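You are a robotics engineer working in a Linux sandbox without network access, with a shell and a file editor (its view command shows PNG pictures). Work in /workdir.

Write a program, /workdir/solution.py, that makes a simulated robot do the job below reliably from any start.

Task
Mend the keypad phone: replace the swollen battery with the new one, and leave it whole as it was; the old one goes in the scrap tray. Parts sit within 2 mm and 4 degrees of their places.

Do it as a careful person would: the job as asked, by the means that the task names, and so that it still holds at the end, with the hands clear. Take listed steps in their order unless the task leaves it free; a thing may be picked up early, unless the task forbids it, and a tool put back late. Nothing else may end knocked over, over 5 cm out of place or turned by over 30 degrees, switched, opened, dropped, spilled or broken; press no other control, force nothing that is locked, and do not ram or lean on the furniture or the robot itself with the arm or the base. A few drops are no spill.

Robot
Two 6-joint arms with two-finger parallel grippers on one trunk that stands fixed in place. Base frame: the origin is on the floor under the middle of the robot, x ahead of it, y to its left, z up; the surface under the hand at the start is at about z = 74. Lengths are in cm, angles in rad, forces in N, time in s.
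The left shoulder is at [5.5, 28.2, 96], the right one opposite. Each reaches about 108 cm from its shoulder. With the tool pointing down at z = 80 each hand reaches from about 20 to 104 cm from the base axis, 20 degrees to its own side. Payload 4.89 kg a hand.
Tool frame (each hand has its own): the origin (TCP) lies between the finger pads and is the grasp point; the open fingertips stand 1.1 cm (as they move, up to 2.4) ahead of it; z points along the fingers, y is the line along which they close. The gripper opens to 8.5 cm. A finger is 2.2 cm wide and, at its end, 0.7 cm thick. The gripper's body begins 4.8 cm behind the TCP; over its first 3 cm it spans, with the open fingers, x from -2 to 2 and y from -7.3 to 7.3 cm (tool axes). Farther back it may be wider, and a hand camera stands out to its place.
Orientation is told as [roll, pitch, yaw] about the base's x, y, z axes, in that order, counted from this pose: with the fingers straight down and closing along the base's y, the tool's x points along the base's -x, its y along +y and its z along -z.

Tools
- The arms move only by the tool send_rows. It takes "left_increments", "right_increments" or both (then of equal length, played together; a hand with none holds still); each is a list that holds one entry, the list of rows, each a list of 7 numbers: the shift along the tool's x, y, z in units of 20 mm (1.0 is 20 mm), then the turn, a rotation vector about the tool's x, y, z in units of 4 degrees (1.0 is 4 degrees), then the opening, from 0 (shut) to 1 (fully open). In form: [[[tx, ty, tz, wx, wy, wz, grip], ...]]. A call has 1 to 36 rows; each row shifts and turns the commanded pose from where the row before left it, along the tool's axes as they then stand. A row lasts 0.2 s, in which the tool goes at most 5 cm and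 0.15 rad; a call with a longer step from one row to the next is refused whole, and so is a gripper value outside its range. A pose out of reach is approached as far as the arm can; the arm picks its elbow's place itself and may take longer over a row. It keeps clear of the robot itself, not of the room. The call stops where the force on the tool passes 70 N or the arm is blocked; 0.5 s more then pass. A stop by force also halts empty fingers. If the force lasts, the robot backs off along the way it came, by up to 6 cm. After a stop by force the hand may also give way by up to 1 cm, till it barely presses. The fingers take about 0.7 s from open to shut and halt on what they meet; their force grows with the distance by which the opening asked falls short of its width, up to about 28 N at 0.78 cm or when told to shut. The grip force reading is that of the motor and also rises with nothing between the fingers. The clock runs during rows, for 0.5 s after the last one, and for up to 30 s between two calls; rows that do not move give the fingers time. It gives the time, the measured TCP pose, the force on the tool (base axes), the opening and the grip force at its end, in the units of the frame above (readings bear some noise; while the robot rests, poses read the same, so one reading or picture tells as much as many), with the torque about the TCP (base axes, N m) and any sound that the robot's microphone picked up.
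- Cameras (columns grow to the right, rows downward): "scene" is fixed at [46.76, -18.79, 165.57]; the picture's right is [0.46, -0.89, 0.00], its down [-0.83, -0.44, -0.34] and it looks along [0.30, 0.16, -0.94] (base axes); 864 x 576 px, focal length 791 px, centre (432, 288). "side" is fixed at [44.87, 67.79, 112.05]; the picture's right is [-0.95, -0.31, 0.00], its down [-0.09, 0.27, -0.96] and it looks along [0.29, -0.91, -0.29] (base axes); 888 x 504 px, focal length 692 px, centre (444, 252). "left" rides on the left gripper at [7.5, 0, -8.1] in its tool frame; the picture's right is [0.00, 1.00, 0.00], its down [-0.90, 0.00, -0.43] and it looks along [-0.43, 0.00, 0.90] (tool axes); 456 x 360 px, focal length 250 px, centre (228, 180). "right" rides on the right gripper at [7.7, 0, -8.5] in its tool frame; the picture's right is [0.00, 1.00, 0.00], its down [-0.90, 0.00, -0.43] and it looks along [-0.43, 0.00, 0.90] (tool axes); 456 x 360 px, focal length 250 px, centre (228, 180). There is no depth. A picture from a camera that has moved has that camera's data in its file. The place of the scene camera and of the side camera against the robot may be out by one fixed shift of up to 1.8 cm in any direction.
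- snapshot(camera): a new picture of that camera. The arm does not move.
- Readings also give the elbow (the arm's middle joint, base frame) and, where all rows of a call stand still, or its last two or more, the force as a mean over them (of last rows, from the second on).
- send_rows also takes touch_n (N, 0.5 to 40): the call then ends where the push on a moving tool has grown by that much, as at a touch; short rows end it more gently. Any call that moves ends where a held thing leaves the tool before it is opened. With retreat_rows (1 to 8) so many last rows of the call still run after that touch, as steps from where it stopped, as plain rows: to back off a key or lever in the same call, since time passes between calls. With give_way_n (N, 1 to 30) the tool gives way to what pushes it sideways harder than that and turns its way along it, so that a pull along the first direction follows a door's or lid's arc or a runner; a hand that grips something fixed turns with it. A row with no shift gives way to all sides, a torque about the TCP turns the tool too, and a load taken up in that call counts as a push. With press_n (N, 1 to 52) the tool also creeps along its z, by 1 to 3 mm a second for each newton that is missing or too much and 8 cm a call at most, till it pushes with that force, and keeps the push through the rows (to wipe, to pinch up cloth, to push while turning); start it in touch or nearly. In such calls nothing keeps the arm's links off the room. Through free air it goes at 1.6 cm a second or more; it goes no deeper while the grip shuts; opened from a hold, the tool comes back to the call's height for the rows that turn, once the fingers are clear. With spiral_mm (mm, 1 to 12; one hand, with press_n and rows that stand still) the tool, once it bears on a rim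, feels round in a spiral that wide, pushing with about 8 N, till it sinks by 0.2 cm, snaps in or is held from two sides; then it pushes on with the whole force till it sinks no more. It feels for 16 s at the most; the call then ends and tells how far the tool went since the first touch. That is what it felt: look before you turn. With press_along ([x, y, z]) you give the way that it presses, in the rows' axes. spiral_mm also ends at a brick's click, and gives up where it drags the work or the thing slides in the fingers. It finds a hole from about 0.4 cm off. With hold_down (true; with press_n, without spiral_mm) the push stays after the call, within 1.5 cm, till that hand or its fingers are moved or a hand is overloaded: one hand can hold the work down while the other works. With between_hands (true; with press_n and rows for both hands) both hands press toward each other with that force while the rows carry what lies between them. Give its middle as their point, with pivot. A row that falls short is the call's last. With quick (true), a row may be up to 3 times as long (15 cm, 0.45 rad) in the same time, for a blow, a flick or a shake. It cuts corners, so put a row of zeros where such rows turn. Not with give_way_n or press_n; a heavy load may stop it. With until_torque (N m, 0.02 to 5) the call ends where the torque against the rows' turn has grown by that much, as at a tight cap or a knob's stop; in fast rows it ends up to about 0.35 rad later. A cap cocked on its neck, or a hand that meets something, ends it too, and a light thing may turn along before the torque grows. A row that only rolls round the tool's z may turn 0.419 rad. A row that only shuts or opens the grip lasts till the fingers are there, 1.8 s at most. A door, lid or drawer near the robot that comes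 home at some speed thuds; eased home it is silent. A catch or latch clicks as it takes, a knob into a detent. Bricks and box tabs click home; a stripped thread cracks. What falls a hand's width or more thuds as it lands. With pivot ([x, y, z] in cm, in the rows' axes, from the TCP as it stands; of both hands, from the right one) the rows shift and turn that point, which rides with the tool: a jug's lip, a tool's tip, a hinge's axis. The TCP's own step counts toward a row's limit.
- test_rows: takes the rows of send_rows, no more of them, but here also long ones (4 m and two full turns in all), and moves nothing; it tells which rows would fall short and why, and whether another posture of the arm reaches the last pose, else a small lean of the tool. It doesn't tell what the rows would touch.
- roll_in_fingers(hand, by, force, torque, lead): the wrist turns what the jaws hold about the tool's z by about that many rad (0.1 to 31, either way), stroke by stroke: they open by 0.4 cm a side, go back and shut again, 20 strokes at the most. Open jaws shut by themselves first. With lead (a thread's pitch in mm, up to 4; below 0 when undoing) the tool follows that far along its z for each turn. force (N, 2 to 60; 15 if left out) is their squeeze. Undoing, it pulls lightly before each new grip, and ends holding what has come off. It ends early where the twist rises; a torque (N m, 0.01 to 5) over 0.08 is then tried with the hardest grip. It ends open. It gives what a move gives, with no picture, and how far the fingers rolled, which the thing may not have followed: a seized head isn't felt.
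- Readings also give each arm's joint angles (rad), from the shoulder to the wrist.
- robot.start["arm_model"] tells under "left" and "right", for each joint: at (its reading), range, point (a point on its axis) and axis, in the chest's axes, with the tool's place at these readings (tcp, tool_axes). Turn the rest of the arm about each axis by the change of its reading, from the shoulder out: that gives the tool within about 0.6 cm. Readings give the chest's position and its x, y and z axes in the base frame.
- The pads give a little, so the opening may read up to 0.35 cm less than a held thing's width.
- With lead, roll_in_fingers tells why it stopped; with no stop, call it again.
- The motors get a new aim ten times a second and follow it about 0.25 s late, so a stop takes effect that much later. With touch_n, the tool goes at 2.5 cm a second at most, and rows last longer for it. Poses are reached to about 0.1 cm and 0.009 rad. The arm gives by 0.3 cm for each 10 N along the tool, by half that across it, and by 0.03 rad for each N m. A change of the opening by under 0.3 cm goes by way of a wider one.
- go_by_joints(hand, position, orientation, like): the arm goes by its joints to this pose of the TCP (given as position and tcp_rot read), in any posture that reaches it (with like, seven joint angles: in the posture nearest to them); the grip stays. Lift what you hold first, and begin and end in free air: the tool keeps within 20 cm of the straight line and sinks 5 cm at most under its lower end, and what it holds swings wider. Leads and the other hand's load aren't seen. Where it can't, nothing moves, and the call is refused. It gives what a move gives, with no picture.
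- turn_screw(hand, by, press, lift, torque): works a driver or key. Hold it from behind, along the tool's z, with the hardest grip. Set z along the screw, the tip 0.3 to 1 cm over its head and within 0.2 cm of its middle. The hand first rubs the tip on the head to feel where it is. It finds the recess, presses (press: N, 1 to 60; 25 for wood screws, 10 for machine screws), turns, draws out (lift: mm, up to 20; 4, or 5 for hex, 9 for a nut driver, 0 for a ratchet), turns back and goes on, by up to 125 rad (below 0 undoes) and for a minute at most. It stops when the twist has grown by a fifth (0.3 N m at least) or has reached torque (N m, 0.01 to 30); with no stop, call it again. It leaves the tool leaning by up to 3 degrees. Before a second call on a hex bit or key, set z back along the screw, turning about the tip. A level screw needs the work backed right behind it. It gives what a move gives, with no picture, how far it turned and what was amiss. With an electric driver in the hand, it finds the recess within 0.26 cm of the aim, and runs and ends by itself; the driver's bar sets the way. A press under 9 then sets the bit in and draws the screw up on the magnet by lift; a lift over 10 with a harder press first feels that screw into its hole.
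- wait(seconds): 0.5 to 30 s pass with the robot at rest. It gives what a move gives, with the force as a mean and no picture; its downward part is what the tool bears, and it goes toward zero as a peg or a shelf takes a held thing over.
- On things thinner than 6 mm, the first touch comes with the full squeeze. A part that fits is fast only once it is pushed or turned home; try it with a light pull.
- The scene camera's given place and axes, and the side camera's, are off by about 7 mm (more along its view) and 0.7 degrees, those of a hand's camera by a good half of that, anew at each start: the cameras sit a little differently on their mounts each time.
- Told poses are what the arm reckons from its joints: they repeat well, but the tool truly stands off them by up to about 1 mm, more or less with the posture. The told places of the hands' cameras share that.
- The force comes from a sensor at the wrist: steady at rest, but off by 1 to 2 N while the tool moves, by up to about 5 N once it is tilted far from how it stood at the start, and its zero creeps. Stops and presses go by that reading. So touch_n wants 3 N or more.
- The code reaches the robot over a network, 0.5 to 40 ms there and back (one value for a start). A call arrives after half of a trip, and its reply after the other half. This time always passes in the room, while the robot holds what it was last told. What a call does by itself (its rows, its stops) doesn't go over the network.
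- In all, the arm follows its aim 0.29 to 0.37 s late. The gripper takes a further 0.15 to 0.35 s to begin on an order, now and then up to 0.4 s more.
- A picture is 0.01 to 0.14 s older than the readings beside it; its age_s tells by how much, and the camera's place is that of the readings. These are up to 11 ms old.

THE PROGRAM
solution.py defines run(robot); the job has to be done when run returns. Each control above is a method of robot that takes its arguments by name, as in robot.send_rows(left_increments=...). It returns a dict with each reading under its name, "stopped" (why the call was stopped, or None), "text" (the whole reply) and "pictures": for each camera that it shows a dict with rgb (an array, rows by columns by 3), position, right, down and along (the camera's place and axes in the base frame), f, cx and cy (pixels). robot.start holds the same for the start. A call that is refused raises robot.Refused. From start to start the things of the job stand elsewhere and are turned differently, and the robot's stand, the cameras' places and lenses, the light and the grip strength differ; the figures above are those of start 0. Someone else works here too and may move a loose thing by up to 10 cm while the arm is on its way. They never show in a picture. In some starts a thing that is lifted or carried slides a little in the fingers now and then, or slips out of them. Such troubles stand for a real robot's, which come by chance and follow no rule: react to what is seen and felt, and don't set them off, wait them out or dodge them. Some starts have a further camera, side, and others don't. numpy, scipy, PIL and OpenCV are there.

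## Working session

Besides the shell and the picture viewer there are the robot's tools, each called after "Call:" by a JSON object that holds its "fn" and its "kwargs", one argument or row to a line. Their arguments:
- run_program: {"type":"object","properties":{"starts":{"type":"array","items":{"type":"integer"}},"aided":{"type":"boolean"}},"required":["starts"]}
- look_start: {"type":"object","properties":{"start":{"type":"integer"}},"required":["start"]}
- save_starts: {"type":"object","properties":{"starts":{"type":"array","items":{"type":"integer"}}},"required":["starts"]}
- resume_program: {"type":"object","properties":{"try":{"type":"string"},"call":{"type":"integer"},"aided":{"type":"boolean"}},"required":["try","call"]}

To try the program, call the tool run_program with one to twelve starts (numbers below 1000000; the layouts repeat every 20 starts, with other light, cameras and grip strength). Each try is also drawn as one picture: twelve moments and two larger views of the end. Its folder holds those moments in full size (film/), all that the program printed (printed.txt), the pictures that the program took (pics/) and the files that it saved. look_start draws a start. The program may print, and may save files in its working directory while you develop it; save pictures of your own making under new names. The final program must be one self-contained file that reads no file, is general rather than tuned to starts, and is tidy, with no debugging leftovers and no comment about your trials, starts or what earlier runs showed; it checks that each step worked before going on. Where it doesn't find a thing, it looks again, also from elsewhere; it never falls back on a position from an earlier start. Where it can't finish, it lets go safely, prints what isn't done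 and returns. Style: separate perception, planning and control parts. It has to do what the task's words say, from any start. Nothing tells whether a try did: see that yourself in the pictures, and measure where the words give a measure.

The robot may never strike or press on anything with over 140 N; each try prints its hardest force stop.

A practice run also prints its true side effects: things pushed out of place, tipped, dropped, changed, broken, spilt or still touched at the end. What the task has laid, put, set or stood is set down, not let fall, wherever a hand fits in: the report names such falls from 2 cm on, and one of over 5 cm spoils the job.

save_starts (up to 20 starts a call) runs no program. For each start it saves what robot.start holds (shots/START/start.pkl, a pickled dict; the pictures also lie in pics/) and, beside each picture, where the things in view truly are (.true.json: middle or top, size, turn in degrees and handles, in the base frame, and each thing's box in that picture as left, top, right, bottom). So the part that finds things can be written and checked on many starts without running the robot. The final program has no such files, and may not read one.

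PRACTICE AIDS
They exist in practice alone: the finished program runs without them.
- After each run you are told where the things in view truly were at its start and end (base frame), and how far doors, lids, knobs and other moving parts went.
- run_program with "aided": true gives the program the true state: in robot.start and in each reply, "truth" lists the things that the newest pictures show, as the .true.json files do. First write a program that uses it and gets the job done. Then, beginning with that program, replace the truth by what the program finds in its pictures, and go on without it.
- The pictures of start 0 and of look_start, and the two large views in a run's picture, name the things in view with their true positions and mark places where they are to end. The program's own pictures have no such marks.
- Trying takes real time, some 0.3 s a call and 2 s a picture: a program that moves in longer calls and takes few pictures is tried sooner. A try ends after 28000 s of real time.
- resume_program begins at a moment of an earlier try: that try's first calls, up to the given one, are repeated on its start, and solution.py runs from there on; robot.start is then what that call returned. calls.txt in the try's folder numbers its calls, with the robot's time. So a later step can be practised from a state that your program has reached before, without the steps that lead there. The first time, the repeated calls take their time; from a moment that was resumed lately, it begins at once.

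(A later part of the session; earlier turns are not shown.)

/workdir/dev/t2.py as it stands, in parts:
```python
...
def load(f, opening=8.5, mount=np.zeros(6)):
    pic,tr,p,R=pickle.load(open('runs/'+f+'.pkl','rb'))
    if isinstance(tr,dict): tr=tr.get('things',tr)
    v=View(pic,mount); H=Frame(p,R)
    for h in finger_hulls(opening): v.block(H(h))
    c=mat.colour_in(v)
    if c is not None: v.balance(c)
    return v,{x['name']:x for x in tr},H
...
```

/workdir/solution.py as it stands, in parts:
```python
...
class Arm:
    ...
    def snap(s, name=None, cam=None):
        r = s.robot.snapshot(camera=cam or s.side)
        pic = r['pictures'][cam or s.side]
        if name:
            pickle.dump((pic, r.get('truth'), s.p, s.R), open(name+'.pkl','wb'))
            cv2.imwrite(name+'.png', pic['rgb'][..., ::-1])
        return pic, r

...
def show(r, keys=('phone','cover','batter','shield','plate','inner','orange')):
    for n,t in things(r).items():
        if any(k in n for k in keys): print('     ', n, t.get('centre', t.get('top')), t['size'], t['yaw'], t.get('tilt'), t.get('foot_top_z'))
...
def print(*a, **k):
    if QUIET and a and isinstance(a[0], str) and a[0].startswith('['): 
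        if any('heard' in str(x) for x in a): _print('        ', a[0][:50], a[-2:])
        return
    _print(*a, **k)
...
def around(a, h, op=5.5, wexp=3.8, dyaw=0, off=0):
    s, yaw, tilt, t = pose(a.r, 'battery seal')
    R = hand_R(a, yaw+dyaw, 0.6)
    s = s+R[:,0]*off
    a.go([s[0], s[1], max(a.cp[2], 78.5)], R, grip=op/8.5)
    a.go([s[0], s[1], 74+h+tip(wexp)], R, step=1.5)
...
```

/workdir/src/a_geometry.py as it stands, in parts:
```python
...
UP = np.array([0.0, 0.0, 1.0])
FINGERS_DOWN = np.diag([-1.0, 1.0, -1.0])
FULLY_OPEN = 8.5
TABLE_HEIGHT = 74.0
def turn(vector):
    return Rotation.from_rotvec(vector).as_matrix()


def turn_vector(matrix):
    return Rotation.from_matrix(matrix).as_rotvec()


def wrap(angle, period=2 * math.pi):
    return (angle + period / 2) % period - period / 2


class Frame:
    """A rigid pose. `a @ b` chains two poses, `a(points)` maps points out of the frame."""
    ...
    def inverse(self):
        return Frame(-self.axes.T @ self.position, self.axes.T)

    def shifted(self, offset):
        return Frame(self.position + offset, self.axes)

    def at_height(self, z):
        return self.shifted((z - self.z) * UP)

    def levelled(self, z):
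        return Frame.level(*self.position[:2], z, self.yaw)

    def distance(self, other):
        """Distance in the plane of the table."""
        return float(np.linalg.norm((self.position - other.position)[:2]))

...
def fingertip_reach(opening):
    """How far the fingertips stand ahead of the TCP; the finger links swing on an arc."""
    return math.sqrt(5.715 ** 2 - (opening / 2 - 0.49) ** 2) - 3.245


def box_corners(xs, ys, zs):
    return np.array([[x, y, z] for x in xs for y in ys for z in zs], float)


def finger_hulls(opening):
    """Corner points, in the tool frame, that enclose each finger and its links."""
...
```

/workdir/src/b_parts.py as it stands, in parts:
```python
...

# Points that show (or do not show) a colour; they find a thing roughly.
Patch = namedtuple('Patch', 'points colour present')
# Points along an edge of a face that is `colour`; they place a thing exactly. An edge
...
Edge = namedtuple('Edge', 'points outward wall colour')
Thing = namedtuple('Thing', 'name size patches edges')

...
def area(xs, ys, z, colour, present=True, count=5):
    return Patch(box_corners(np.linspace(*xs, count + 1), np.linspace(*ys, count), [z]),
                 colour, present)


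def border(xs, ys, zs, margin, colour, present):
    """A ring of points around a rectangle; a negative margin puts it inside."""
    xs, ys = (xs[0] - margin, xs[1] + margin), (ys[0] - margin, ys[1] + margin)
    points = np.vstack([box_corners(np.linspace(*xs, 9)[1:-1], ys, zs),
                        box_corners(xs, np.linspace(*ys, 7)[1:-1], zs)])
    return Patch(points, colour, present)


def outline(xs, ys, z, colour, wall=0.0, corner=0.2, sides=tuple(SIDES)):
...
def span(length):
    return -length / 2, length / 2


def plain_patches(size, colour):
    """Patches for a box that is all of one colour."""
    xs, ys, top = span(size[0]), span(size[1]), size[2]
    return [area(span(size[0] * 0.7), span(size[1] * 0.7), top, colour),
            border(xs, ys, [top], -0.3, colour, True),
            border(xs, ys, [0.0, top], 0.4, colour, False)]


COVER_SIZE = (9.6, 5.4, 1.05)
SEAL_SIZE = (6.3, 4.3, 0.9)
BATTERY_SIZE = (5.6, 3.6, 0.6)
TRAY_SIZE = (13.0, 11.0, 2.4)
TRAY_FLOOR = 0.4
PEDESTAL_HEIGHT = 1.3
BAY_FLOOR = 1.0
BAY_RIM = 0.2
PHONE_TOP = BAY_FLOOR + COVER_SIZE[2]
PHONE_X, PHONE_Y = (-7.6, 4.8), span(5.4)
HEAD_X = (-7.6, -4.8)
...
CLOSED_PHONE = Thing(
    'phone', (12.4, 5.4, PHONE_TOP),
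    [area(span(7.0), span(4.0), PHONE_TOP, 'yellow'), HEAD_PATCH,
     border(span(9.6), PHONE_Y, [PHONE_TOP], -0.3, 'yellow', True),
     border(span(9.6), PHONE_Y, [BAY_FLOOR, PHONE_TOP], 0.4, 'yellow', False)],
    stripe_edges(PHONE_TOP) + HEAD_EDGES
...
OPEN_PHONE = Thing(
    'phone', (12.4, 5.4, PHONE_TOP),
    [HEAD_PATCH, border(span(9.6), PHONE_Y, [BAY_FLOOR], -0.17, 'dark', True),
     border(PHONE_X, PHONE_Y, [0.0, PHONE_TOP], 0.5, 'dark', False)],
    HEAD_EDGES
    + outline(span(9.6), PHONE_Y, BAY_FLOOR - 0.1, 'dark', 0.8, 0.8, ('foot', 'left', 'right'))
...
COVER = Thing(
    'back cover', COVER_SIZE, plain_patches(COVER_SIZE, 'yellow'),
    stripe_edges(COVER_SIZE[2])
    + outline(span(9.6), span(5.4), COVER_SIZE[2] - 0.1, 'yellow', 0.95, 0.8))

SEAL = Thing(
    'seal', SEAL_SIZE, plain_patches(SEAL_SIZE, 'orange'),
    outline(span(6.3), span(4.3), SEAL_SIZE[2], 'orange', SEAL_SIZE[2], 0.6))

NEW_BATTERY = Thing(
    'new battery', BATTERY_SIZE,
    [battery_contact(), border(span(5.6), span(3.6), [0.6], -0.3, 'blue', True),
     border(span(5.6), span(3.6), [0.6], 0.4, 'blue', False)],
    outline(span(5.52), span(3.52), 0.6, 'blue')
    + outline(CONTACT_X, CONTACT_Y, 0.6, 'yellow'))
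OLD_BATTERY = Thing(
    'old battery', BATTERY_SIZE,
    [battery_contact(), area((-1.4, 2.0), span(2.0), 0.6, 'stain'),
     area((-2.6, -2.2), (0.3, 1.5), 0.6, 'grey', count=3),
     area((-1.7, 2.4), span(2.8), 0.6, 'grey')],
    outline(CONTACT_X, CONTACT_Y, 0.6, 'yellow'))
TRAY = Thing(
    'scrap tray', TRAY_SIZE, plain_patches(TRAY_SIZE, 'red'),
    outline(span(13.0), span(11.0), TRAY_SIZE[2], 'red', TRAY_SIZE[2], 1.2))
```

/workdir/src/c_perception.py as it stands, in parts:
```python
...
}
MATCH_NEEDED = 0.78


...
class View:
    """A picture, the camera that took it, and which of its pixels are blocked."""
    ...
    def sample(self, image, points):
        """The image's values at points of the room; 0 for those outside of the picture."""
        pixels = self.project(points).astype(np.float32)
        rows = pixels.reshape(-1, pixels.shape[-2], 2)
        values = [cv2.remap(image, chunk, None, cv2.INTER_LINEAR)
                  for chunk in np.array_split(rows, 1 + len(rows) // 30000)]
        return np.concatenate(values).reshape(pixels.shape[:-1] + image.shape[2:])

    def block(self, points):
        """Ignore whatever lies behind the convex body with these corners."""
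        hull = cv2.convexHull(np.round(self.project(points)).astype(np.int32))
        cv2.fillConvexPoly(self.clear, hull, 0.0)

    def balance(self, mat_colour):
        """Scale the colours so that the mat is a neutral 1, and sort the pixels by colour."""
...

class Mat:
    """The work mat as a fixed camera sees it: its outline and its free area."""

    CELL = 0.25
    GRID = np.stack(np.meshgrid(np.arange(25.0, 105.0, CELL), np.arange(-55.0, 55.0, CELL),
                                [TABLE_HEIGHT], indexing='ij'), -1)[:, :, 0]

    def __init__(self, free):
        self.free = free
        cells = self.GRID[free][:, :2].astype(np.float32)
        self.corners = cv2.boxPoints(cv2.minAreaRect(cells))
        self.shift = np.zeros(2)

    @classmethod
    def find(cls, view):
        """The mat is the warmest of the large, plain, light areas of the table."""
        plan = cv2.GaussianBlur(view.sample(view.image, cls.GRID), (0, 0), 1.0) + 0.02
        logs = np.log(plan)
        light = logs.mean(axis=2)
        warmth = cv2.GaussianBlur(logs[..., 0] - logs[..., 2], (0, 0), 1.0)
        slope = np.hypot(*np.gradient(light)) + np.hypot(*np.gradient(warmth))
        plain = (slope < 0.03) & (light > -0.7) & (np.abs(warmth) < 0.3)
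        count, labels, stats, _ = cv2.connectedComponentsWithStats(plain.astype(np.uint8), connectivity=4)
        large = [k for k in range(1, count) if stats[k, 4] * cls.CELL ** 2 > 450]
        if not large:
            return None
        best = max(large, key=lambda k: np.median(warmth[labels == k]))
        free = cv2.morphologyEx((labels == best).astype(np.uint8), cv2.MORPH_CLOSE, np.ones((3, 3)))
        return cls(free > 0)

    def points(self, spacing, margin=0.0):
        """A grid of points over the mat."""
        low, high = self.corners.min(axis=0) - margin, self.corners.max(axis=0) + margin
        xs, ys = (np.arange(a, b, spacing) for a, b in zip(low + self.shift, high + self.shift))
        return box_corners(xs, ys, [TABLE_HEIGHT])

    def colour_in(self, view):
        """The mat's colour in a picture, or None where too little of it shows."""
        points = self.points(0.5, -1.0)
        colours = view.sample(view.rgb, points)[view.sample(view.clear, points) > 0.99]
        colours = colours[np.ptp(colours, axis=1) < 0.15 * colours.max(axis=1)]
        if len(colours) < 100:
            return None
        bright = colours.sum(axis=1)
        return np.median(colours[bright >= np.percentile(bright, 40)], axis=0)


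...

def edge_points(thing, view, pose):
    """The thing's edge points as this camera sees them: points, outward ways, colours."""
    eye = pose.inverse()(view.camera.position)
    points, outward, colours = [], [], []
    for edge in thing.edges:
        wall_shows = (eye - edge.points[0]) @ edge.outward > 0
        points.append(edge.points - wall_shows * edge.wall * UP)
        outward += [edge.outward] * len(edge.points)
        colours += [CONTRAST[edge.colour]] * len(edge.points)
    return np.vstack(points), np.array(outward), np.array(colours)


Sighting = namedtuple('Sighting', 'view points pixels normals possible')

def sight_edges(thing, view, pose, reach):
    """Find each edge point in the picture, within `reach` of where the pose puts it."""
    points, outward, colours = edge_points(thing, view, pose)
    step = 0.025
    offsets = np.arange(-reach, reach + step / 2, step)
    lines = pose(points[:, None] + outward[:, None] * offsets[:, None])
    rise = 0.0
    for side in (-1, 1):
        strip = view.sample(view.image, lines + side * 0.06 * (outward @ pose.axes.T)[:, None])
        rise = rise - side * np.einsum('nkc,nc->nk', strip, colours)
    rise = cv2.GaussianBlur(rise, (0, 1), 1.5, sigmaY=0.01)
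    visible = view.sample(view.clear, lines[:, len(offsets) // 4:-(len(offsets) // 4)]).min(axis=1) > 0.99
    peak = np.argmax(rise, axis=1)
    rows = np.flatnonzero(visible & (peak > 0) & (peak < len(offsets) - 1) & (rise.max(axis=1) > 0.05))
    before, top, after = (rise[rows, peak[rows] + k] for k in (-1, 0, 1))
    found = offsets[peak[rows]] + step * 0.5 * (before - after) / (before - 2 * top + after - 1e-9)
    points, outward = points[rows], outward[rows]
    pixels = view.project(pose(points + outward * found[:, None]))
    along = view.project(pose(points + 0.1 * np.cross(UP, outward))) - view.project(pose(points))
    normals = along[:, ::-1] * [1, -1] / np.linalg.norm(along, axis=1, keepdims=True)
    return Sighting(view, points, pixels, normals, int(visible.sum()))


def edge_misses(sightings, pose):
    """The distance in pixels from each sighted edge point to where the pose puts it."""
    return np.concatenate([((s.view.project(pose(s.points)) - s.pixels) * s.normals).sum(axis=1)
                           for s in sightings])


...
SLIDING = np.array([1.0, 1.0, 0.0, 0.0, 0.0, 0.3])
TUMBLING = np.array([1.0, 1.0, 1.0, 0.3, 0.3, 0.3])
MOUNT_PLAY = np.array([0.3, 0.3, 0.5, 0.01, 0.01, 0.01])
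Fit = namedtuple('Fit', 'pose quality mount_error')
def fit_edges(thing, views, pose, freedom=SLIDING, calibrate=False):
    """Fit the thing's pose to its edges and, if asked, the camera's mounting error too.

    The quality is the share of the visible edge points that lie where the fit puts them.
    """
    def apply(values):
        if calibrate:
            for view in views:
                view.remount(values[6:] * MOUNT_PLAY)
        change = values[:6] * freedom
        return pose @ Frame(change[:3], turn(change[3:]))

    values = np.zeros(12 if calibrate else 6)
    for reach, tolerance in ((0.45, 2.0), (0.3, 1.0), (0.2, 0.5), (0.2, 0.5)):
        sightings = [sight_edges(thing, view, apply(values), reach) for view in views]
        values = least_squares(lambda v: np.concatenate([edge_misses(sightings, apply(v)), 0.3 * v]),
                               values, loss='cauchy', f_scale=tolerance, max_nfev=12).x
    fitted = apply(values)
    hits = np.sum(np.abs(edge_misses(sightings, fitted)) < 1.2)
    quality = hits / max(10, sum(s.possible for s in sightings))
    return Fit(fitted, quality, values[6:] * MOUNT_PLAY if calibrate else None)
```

View /workdir/view/m.png

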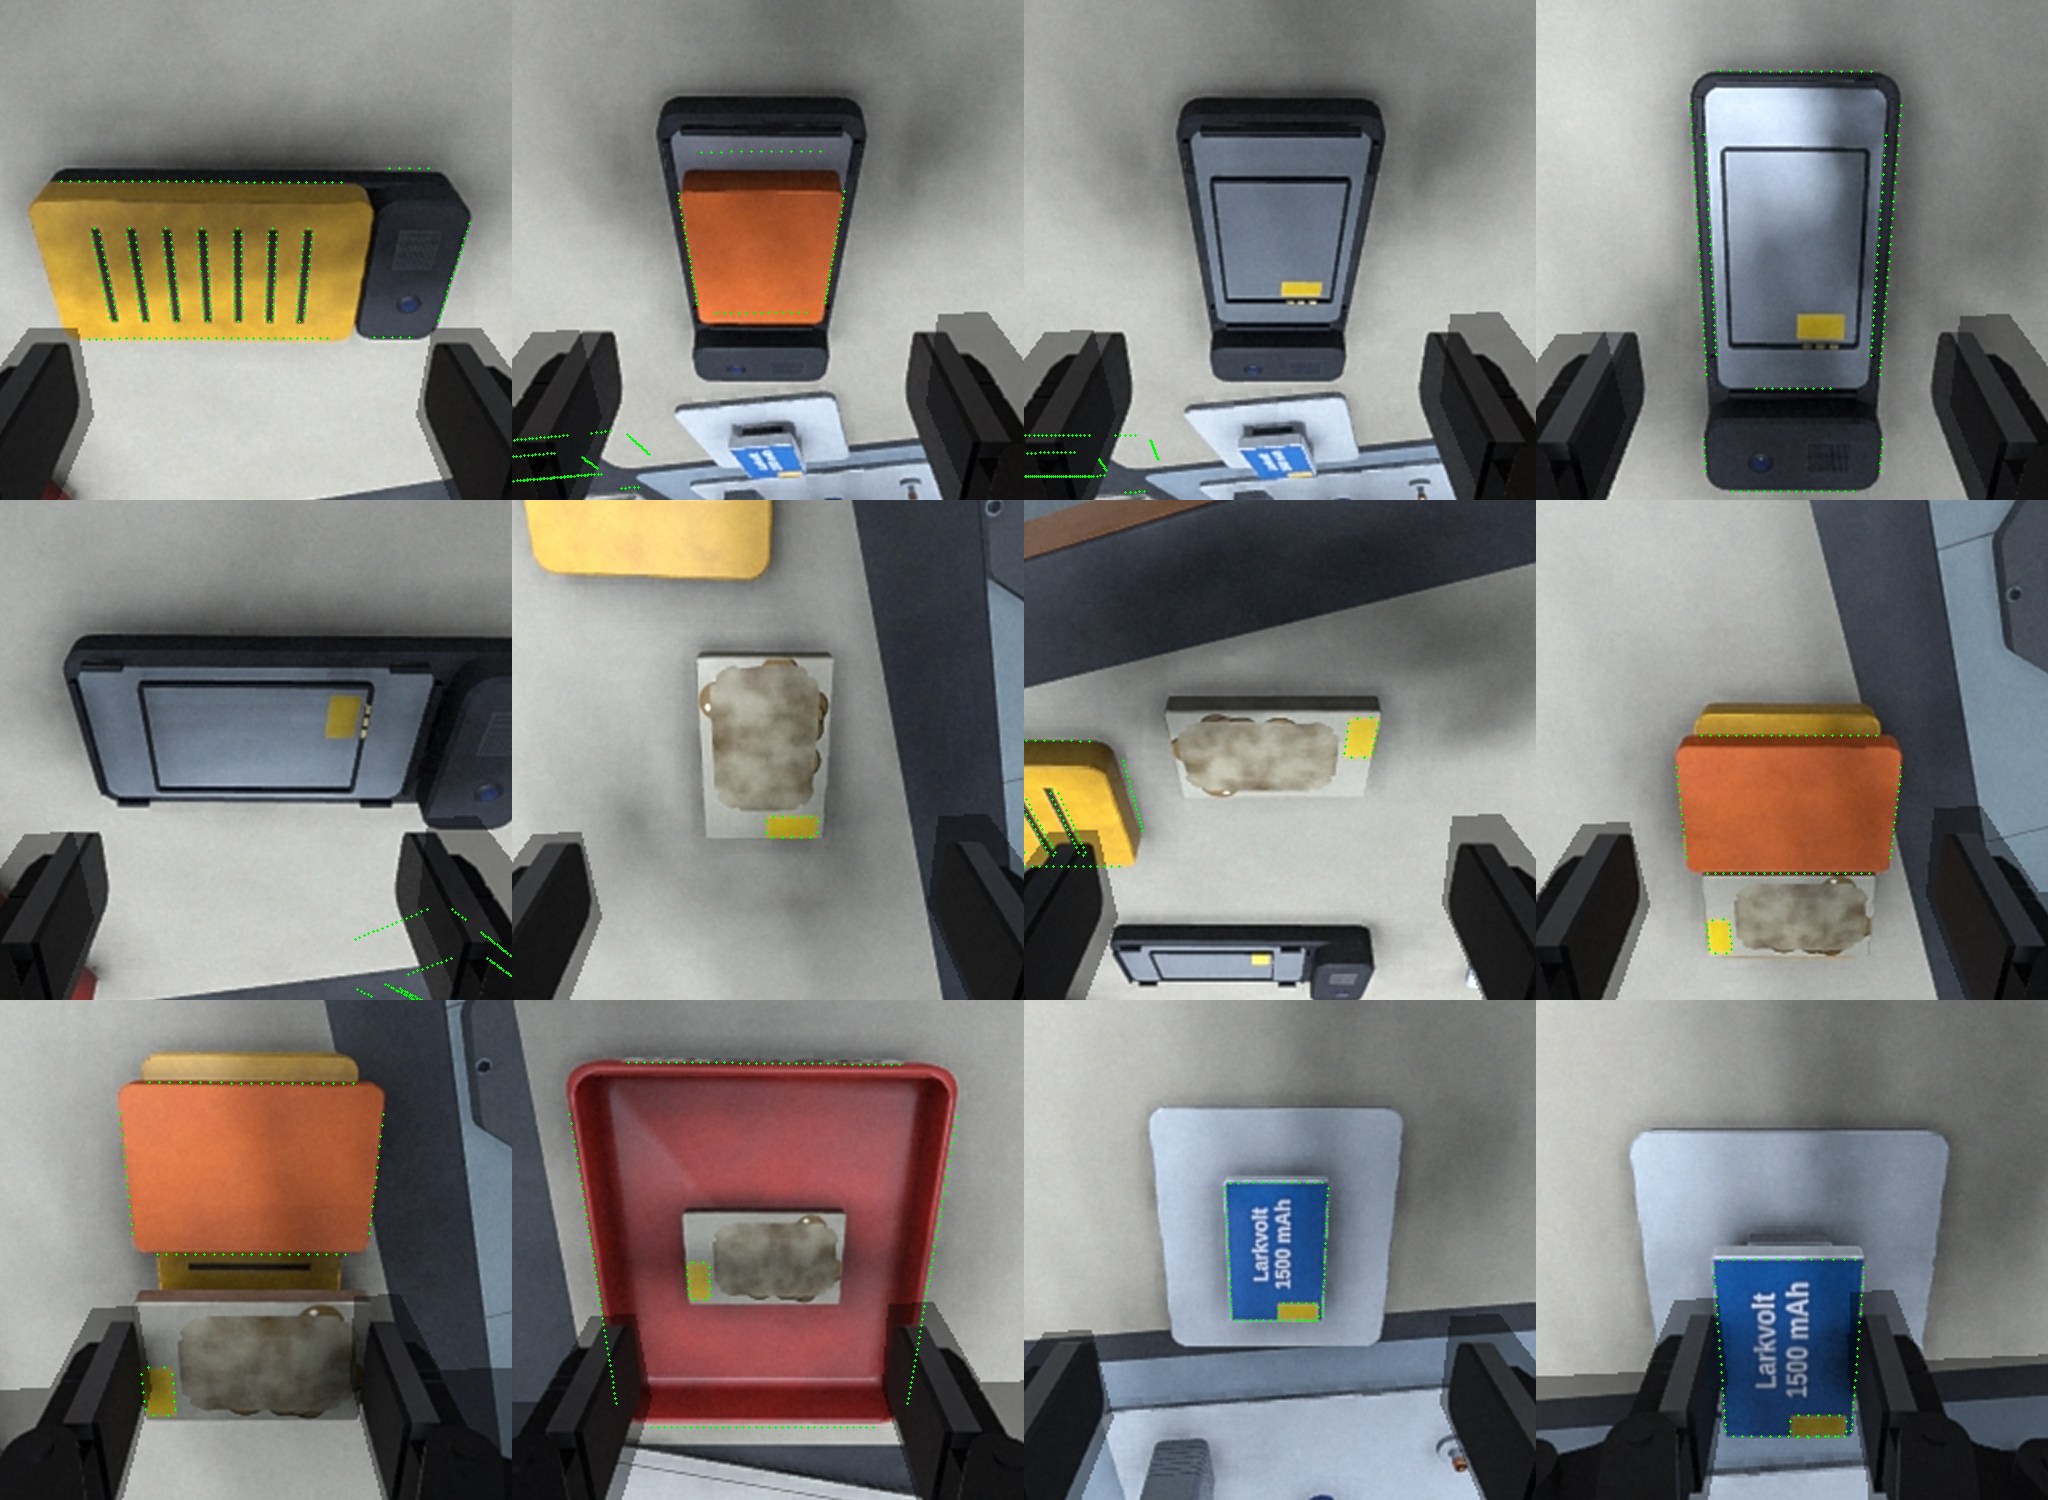

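```bash
cd /workdir; python3 - <<'E'
import re
p=open('src/b_parts.py').read()
p=p.replace('''# Points that show (or do not show) a colour; they find a thing roughly.
Patch''','''# Points that show (or do not show) a colour; they find a thing roughly. The points come
# in layers of height, and it is enough if one layer agrees.
Patch''')
p=p.replace("Thing = namedtuple('Thing', 'name size patches edges')","Thing = namedtuple('Thing', 'name size symmetric patches edges')")
p=p.replace('''    return Patch(box_corners(np.linspace(*xs, count + 1), np.linspace(*ys, count), [z]),
                 colour, present)''','''    points = grid(np.linspace(*xs, count + 1), np.linspace(*ys, count), [z])
    return Patch([points], colour, present)''')
p=p.replace('''    points = np.vstack([box_corners(np.linspace(*xs, 9)[1:-1], ys, zs),
                        box_corners(xs, np.linspace(*ys, 7)[1:-1], zs)])
    return Patch(points, colour, present)''','''    layers = [np.vstack([grid(np.linspace(*xs, 9)[1:-1], ys, [z]),
                         grid(xs, np.linspace(*ys, 7)[1:-1], [z])]) for z in zs]
    return Patch(layers, colour, present)''')
p=p.replace("Patch = namedtuple('Patch', 'points colour present')","Patch = namedtuple('Patch', 'layers colour present')")
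p=p.replace('box_corners','grid')
p=p.replace("'phone', (12.4, 5.4, PHONE_TOP),","'phone', PHONE_SIZE, False,").replace("'back cover', COVER_SIZE,","'back cover', COVER_SIZE, True,").replace("'seal', SEAL_SIZE,","'seal', SEAL_SIZE, True,").replace("battery', BATTERY_SIZE,","battery', BATTERY_SIZE, False,").replace("'scrap tray', TRAY_SIZE,","'scrap tray', TRAY_SIZE, True,")
p=p.replace("PHONE_X, PHONE_Y =","PHONE_SIZE = (12.4, 5.4, PHONE_TOP)\nPHONE_X, PHONE_Y =")
p=p.replace('''SEAL = Thing(
    'seal', SEAL_SIZE, True, plain_patches(SEAL_SIZE, 'orange'),
    outline(span(6.3), span(4.3), SEAL_SIZE[2], 'orange', SEAL_SIZE[2], 0.6))
''','''
def seal_of_width(width):
    """The seal is soft: between the fingers it is as narrow as their opening."""
    length, _, height = SEAL_SIZE
    return Thing('seal', (length, width, height), True,
                 plain_patches((length, width, height), 'orange'),
                 outline(span(length), span(width), height, 'orange', height, 0.5))


SEAL = seal_of_width(SEAL_SIZE[1])
''')
p=p.rstrip('\n')+'''


def body_corners(thing, margin=0.0):
    length, width, height = thing.size
    xs = PHONE_X if thing.name == 'phone' else span(length)
    return grid((xs[0] - margin, xs[1] + margin), span(width + 2 * margin), (0.0, height))


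'''
open('src/b_parts.py','w').write(p)
g=open('src/a_geometry.py').read().replace('box_corners','grid')
open('src/a_geometry.py','w').write(g)
c=open('src/c_perception.py').read().replace('box_corners','grid')
c=c.replace("MATCH_NEEDED = 0.78\n","")
a=c.index('class Mat:'); b=c.index('def edge_points')
c=c[:a]+'''class Mat:
    """The work mat: its extent and which of its cells are free."""

    CELL = 0.25
    CELLS = np.stack(np.meshgrid(np.arange(25.0, 105.0, CELL), np.arange(-55.0, 55.0, CELL),
                                 [TABLE_HEIGHT], indexing='ij'), -1)[:, :, 0]

    def __init__(self, free):
        self.free = free
        self.low, self.high = self.CELLS[free].min(axis=0), self.CELLS[free].max(axis=0)

    @classmethod
    def find(cls, view):
        """The mat is the warmest of the large, plain, light areas of the table."""
        plan = view.sample(view.image * view.clear[..., None], cls.CELLS)
        logs = np.log(cv2.GaussianBlur(plan, (0, 0), 1.0) + 0.02)
        light = logs.mean(axis=2)
        warmth = cv2.GaussianBlur(logs[..., 0] - logs[..., 2], (0, 0), 1.0)
        slope = np.hypot(*np.gradient(light)) + np.hypot(*np.gradient(warmth))
        plain = (slope < 0.03) & (light > -0.7) & (np.abs(warmth) < 0.3)
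        count, labels, stats, _ = cv2.connectedComponentsWithStats(np.uint8(plain), connectivity=4)
        large = [k for k in range(1, count) if stats[k, cv2.CC_STAT_AREA] * cls.CELL ** 2 > 450]
        if not large:
            return None
        best = max(large, key=lambda k: np.median(warmth[labels == k]))
        return cls(cv2.morphologyEx(np.uint8(labels == best), cv2.MORPH_CLOSE, np.ones((3, 3))) > 0)

    def points(self, spacing, margin=0.0):
        """A grid of points over the mat and a margin around it."""
        xs, ys = (np.arange(self.low[k] - margin, self.high[k] + margin, spacing) for k in (0, 1))
        return grid(xs, ys, [TABLE_HEIGHT])

    def colour_in(self, view):
        """The mat's colour in a picture, or None where too little of it shows."""
        points = self.points(0.5, -1.0)
        colours = view.sample(view.rgb, points)[view.sample(view.clear, points) > 0.99]
        colours = colours[np.ptp(colours, axis=1) < 0.15 * colours.max(axis=1)]
        if len(colours) < 100:
            return None
        brightness = colours.sum(axis=1)
        return np.median(colours[brightness >= np.percentile(brightness, 40)], axis=0)


def colour_match(thing, view, poses):
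    """For each pose (rows of x, y, z, yaw): the share of the thing's colour patches that
    agrees with the picture, and the share that can be seen at all."""
    cos, sin = np.cos(poses[:, 3:]), np.sin(poses[:, 3:])
    agreeing, seen = [], []
    for patch in thing.patches:
        colour = view.colours[patch.colour]
        image = np.dstack([(colour if patch.present else 1 - colour) * view.clear, view.clear])
        layers = []
        for x, y, z in (layer.T for layer in patch.layers):
            turned = np.stack(np.broadcast_arrays(cos * x - sin * y, sin * x + cos * y, z), -1)
            layers.append(view.sample(image, poses[:, None, :3] + turned))
        shares = np.max(layers, axis=0).mean(axis=1)
        agreeing.append(shares[:, 0])
        seen.append(shares[:, 1])
    return np.mean(agreeing, axis=0), np.mean(seen, axis=0)


def match(thing, view, poses):
    """Improve the best of the poses by a narrowing random search; None if none fits."""
    random = np.random.default_rng(0)
    for spread in (0.5, 0.3, 0.2, 0.1, 0.05, 0.0):
        agreeing, seen = colour_match(thing, view, poses)
        order = np.argsort(0.6 * seen - agreeing)
        best, best_seen, best_agreeing = poses[order[:12]], seen[order[0]], agreeing[order[0]]
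        steps = random.normal(size=(600, 4)) * spread * [1, 1, 0, 1.5 / thing.size[0]]
        poses = np.vstack([best, np.resize(best, steps.shape) + steps])
    if best_seen > 0.15 and best_agreeing > 0.75 * best_seen:
        return Frame.level(*best[0])
    return None


def poses_anywhere(thing, view, mat, z):
    """Poses that put the thing's first patch on each place that has its colour."""
    patch = thing.patches[0]
    anchor = patch.layers[0].mean(axis=0)
    places = mat.points(0.3, -1.0 if patch.colour == 'dark' else 5.0)
    places[:, 2] = z + anchor[2]
    places = places[view.sample(view.colours[patch.colour] * view.clear, places) > 0.5]
    places = places[::1 + len(places) // 700]
    return np.vstack([np.column_stack([places - turn(yaw * UP) @ anchor, np.full(len(places), yaw)])
                      for yaw in np.arange(-math.pi, math.pi, math.pi / 15)])


'''+c[b:]
c=c.replace("Sighting = namedtuple('Sighting', 'view points pixels normals possible')","Sighting = namedtuple('Sighting', 'view points outward pixels normals possible')")
c=c.replace("return Sighting(view, points, pixels, normals, int(visible.sum()))","return Sighting(view, points, outward, pixels, normals, int(visible.sum()))")
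a=c.index("    hits = np.sum(")
c=c[:a]+'''    hits = np.vstack([s.outward for s in sightings])[np.abs(edge_misses(sightings, fitted)) < 1.2]
    pinned_down = np.abs(hits).sum(axis=0)[:2].min() >= 4
    quality = pinned_down * len(hits) / max(1, sum(s.possible for s in sightings))
    return Fit(fitted, quality, values[6:] * MOUNT_PLAY)


def measure(thing, view, starts):
    """The pose that the thing has near one of the starting poses, or None.

    The thing is taken to lie level at the starting height unless its edges say otherwise.
    """
    rough = match(thing, view, starts) if len(starts) else None
    if rough is None:
        return None
    fit = fit_edges(thing, [view], rough)
    if fit.quality < 0.85:
        free = fit_edges(thing, [view], fit.pose, TUMBLING)
        if free.quality > fit.quality + 0.1:
            level = fit_edges(thing, [view], free.pose.levelled(free.pose.z))
            fit = free if free.quality > level.quality + 0.1 else level
    return fit.pose if fit.quality > 0.55 else None


def find(thing, view, guess, mat=None):
    """Look for a thing near the guess and then, if a mat is given, anywhere on that."""
    pose = measure(thing, view, np.array([[*guess.position, guess.yaw]]))
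    if pose is None and mat is not None:
        pose = measure(thing, view, poses_anywhere(thing, view, mat, guess.z))
    if pose is not None and thing.symmetric and abs(wrap(pose.yaw - guess.yaw)) > math.pi / 2:
        pose = pose @ Frame.level(yaw=math.pi)
    return pose


'''
c=c.replace("return Fit(fitted, quality, values[6:] * MOUNT_PLAY if calibrate else None)","")
c=c.replace("values = np.zeros(12 if calibrate else 6)","values = np.zeros(12 if calibrate else 6)").replace("return Fit(fitted, quality, values[6:] * MOUNT_PLAY)","return Fit(fitted, quality, values[6:] * MOUNT_PLAY if calibrate else None)")
open('src/c_perception.py','w').write(c)
E
cat > src/d_planning.py <<'E'
# ======================================================================================
# Planning
# ======================================================================================

# How a thing is taken: the hand's heading against the thing's length, the opening to come
# with, the height of the fingertips over its underside, and the widths that mean "held".
Grip = namedtuple('Grip', 'heading opening tip_height widths')

COVER_GRIP = Grip(math.pi, 7.0, 0.25, (5.1, 5.7))
SEAL_GRIP = Grip(math.pi, 5.5, 0.12, (1.5, 4.2))
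NEW_BATTERY_GRIP = Grip(math.pi, 5.0, 0.25, (3.3, 3.9))
OLD_BATTERY_GRIP = Grip(-math.pi / 2, 6.6, 0.1, (5.3, 5.9))
GRIPS = {COVER.name: COVER_GRIP, SEAL.name: SEAL_GRIP, NEW_BATTERY.name: NEW_BATTERY_GRIP,
         OLD_BATTERY.name: OLD_BATTERY_GRIP}

# The seal is wider than this in the fingers only while the battery is in it.
FILLED_SEAL_WIDTH = 3.2
# Where the seal lies across the parked cover before and after it leaves the battery.
SEAL_BEFORE = Frame.level(-2.2, 0.0, COVER_SIZE[2], -math.pi / 2)
SEAL_AFTER = Frame.level(2.15, 0.0, COVER_SIZE[2], -math.pi / 2)
IN_PHONE = Frame.level(z=BAY_FLOOR)

LOOK_HEIGHT = 7.0
CARRY_HEIGHT = 2.9
MIDDLE_HEADING = 0.45
HELPER_LEAN = 0.38
PRESS_OPENING = 5.3


def hand_pose(position, heading):
    """The hand with its fingers down; its camera looks along the heading."""
    return Frame(position, turn(heading * UP) @ FINGERS_DOWN)


def heading_of(hand):
    return wrap(hand.yaw + math.pi)


def grasp(thing, width):
    """The hand's pose in the thing's frame once the fingers have shut to this width."""
    grip = GRIPS[thing.name]
    return hand_pose((grip.tip_height + fingertip_reach(width)) * UP, grip.heading)


def viewpoint(thing, pose, table):
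    """From here the hand camera sees the thing as it will be grasped."""
    heading = pose.yaw + GRIPS.get(thing.name, COVER_GRIP).heading
    if thing is OLD_BATTERY or thing is TRAY:
        heading = MIDDLE_HEADING + wrap(heading - MIDDLE_HEADING + 0.0, math.pi)
    return hand_pose([*pose.position[:2], table + LOOK_HEIGHT], heading)


def calibration_viewpoints(phone, table):
    """Poses that see the phone from several sides, heights and offsets."""
    toward_robot = -phone.axes[:, 1] * np.sign(phone.axes[0, 1])
    middle, heading = phone.at_height(table).position, phone.yaw + math.pi
    return [hand_pose(middle + 10 * UP + 7 * toward_robot - 3 * phone.axes[:, 0], heading),
            hand_pose(middle + 11 * UP - 2 * phone.axes[:, 0], heading - 2.3),
            hand_pose(middle + 8 * UP - phone.axes[:, 0], heading - 1.3)]


def search_viewpoints(mat, around):
    """Wider and wider views: first around the last known place, then all over the mat."""
    z = TABLE_HEIGHT + 20
    low, high = mat.low + [12, 8, 0], mat.high - [6, 8, 0]
    if around is not None:
        for ahead, heading in ((3.0, 0.0), (11.0, 0.0), (0.0, 1.3)):
            x, y, _ = np.clip(around.position + [ahead, 0, 0], low, high)
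            yield hand_pose([x, y, z], heading)
    for heading in (0.0, 0.9):
        for x in np.linspace(low[0], high[0], 3):
            for y in (0.8 * high[1] + 0.2 * low[1], 0.2 * high[1] + 0.8 * low[1]):
                yield hand_pose([x, y, z], heading)


def outside_by(thing, pose, points):
    """How far the points lie outside of the thing's outline; negative inside."""
    corners = body_corners(thing)[:, :2]
    local = pose.inverse()(points)[..., :2]
    return np.maximum(corners.min(axis=0) - local, local - corners.max(axis=0)).max(axis=-1)


def parking_place(mat, phone, obstacles, table):
    """A free place near the phone for the cover and for the fingers that work around it."""
    free = mat.free.copy()
    for thing, pose in obstacles:
        free &= outside_by(thing, pose, Mat.CELLS) > 0.5
    room = cv2.distanceTransform(np.uint8(free), cv2.DIST_L2, 5) * Mat.CELL
    footprint = grid(np.linspace(-7.2, 5.8, 9), np.linspace(-4.6, 4.6, 7), [0.0])
    places = mat.points(1.0)
    options = []
    for yaw in (phone.yaw, *np.radians([-60, -90, -120, -150, -180])):
        points = places[:, None] + footprint @ turn(yaw * UP).T
        cells = np.round((points - Mat.CELLS[0, 0]) / Mat.CELL).astype(int)
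        clearance = room[np.clip(cells[..., 0], 0, len(room) - 1),
                         np.clip(cells[..., 1], 0, room.shape[1] - 1)].min(axis=1)
        merit = (np.minimum(clearance, 2.0) - 0.5 * abs(wrap(yaw - phone.yaw))
                 - 0.05 * np.linalg.norm(places - phone.position, axis=1) - 10 * (clearance == 0))
        best = np.argmax(merit)
        options.append((merit[best], Frame.level(*places[best, :2], table, yaw)))
    return max(options, key=lambda option: option[0])[1]


def hold_down_pose(phone, mat):
    """The helper's fingertips on the phone's head, the hand leaning away from the cover.

    It swings aside where it would reach the leaflet that stands behind the mat.
    """
    head = phone([np.mean(HEAD_X), 0.0, PHONE_TOP])
    outward = wrap(phone.yaw + math.pi)
    for swing in np.radians([0, 10, 20, 30]):
        lean = outward + swing
        if head[0] + 13.0 * math.cos(lean) < mat.high[0] + 2.5 and lean > 0.85:
            break
    axes = turn((lean - math.pi) * UP) @ turn([0.0, -HELPER_LEAN, 0.0]) @ FINGERS_DOWN
    head = head - 0.4 * swing * phone.axes[:, 0]
    return Frame(head - fingertip_reach(0.0) * axes[:, 2] + 1.1 * math.sin(HELPER_LEAN) * UP, axes)


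def press_pose(top, tray):
    """One fingertip on this pose, the other beside the phone: on the robot's side if it can."""
    across = top.axes[:, 1] * -np.sign(top.axes[0, 1])
    half = PRESS_OPENING / 2 + 0.35
    if tray is not None and outside_by(TRAY, tray, top.position + 2 * half * across) < 1.8:
        across = -across
    position = top.position + half * across + fingertip_reach(PRESS_OPENING) * UP
    return hand_pose(position, top.yaw + math.pi)


def sits_in(pose, place, slack):
    return (pose.distance(place) < slack and abs(wrap(pose.yaw - place.yaw)) < 0.3 * slack
            and abs(pose.z - place.z) < 0.5 and pose.tilt < 0.1)


E
cat > src/e_control.py <<'E'
# ======================================================================================
# Control
# ======================================================================================

# Lengths of a row, which lasts 0.2 s.
FAST, STEADY, SLOW, CREEP = 4.0, 2.0, 0.4, 0.1
TURN_PER_ROW = 0.14
TOUCH = 3.5


class Setback(Exception):
    """Something did not go as planned; the step has to look afresh."""


class Arm:
    """One arm, moved to absolute poses by rows of increments."""

    def __init__(self, robot, side):
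        self.robot, self.side = robot, side
        self.read(robot.start)
        self.aim = self.pose
        self.opening = FULLY_OPEN

    def read(self, reply):
        rotation = Rotation.from_euler('xyz', reply[self.side + '_tcp_rot']).as_matrix()
        self.pose = Frame(reply[self.side + '_position'], rotation @ FINGERS_DOWN)
        self.width = reply[self.side + '_grip_width']
        self.heard = ' '.join(line for line in reply['text'].splitlines() if 'heard' in line)

    def rows(self, start, end, step):
        """Rows along a straight line. The wrist turns the way that its range allows."""
        headings = [wrap(heading_of(pose) - MIDDLE_HEADING) for pose in (start, end)]
        if abs(headings[1] - headings[0]) > 2.5:
            half_turn = turn((headings[1] - headings[0]) / 2 * UP)
            middle = Frame((start.position + end.position) / 2, half_turn @ start.axes)
            return self.rows(start, middle, step) + self.rows(middle, end, step)
        shift, rotation = end.position - start.position, turn_vector(start.axes.T @ end.axes)
        count = max(1, math.ceil(np.linalg.norm(shift) / step - 0.01),
                    math.ceil(np.linalg.norm(rotation) / TURN_PER_ROW))
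        return [[*(shift @ start.axes @ turn(rotation * k / count) / count / 2.0),
                 *(rotation / count / math.radians(4.0))] for k in range(count)]

    def send(self, rows, **options):
        """Play rows; True if they ran to their end."""
        rows = [[*map(float, row), min(1.0, self.opening / FULLY_OPEN)] for row in rows]
        for first in range(0, len(rows), 36):
            increments = {self.side + '_increments': [rows[first:first + 36]]}
            reply = self.robot.send_rows(**increments, **options)
            self.read(reply)
            if reply['stopped']:
                self.aim = self.pose
                return False
        return True

    def move(self, *legs, opening=None, rest=0, **options):
        """Go through legs of (pose, row length); False if the move was stopped on the way."""
        if opening is not None:
            self.opening = opening
        rows = []
        for target, step in legs:
            rows += self.rows(self.aim, target, step)
            self.aim = target
        if not self.send(rows + [[0.0] * 6] * rest, **options):
            return False
        miss = self.aim.inverse() @ self.pose
        if np.linalg.norm(miss.position) > 1.0 or np.linalg.norm(turn_vector(miss.axes)) > 0.1:
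            self.aim = self.pose
            raise Setback(f'the {self.side} arm fell short of a pose')
        self.aim = self.aim @ Frame(0.4 * miss.position, turn(0.4 * turn_vector(miss.axes)))
        return True

    def travel(self, target, opening=None):
        """Go to a pose through free air, rising first if the hand is low."""
        legs = [(target, FAST)]
        safe = min(target.z, TABLE_HEIGHT + LOOK_HEIGHT - 0.5)
        if self.aim.z < safe - 0.3:
            legs.insert(0, (self.aim.at_height(safe), STEADY))
        if not self.move(*legs, opening=opening, rest=1):
            raise Setback(f'the {self.side} arm was stopped on its way')

    def set_opening(self, opening):
        self.opening = opening
        self.send([[0.0] * 6])

    def feel_down(self, target, overshoot, approach=0.5, opening=None):
        """Come down on a pose gently. Gives the height over it of the touch, or None."""
        legs = [(target.shifted(-overshoot * UP), CREEP)]
        if self.aim.z > target.z + approach + 0.1:
            legs.insert(0, (target.shifted(approach * UP), SLOW))
        if self.move(*legs, opening=opening, touch_n=TOUCH):
            return None
        return self.pose.z - target.z

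    def hold_down(self, force):
        way = [float(value) for value in -UP @ self.aim.axes]
        self.send([[0.0] * 6] * 5, press_n=force, press_along=way, hold_down=True)
        self.aim = self.pose


E
cat > src/f_job.py <<'E'
# ======================================================================================
# The job
# ======================================================================================

HELPER_ASIDE = hand_pose([45.0, 52.0, 102.0], 0.0)
ROUNDS = 7


class Unfinished(Exception):
    """The job cannot go on."""


Held = namedtuple('Held', 'thing in_hand')


class Workbench:
    """The two hands, the hand camera and what is known of the things on the mat."""

    def __init__(self, robot):
        self.robot = robot
        self.hand, self.helper = Arm(robot, 'right'), Arm(robot, 'left')
        self.mount_error = np.zeros(6)
        self.table = TABLE_HEIGHT
        self.mat = None
        self.poses = {}
        self.held = None
        self.view = None

    # ---- Looking ---------------------------------------------------------------------

    def balanced(self, view):
        colour = None if self.mat is None else self.mat.colour_in(view)
        if colour is not None:
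            view.balance(colour)
        return view

    def look(self):
        """A picture of the hand camera. What the hand holds is measured, then masked."""
        view = View(self.robot.snapshot(camera='right')['pictures']['right'], self.mount_error)
        for hull in finger_hulls(self.hand.width):
            view.block(self.hand.pose(hull))
        self.view = self.balanced(view)
        if self.held:
            thing, in_hand = self.held
            if thing is SEAL:
                thing = seal_of_width(self.hand.width)
            pose = find(thing, view, self.hand.pose @ in_hand)
            if pose is not None:
                in_hand = self.hand.pose.inverse() @ pose
                self.held = self.held._replace(in_hand=in_hand)
            view.block((self.hand.pose @ in_hand)(body_corners(thing, 0.3)))
        return view

    def see(self, thing, view, anywhere=True):
        """Find a thing in a picture and remember where it is; None if it does not show."""
        guess = self.poses.get(thing.name)
        if guess is None:
            guess = Frame.level(z=self.table + PEDESTAL_HEIGHT * (thing is NEW_BATTERY))
        pose = find(thing, view, guess, self.mat if anywhere else None)
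        if pose is not None:
            self.poses[thing.name] = pose
        return pose

    def mask(self, thing):
        """Keep a thing that lies on another out of that one's measurement."""
        self.view.block(self.poses[thing.name](body_corners(thing, 0.15)))

    def search(self, thing):
        for pose in search_viewpoints(self.mat, self.poses.get(thing.name)):
            self.go(pose)
            if self.see(thing, self.look()) is not None:
                return
        raise Unfinished(f'the {thing.name} is nowhere to be seen')

    def inspect(self, thing, viewpoint_for=None):
        """Look at a thing from close by, following it if it is not where it was."""
        if thing.name not in self.poses:
            self.search(thing)
        for _ in range(4):
            guess = self.poses[thing.name]
            self.go(viewpoint_for(guess) if viewpoint_for else viewpoint(thing, guess, self.table))
            pose = self.see(thing, self.look())
            if pose is None:
                self.search(thing)
            elif pose.distance(guess) < 1.2 and abs(wrap(pose.yaw - guess.yaw)) < 0.2:
                return pose
            if thing is OLD_BATTERY:
                pose = self.poses[thing.name]
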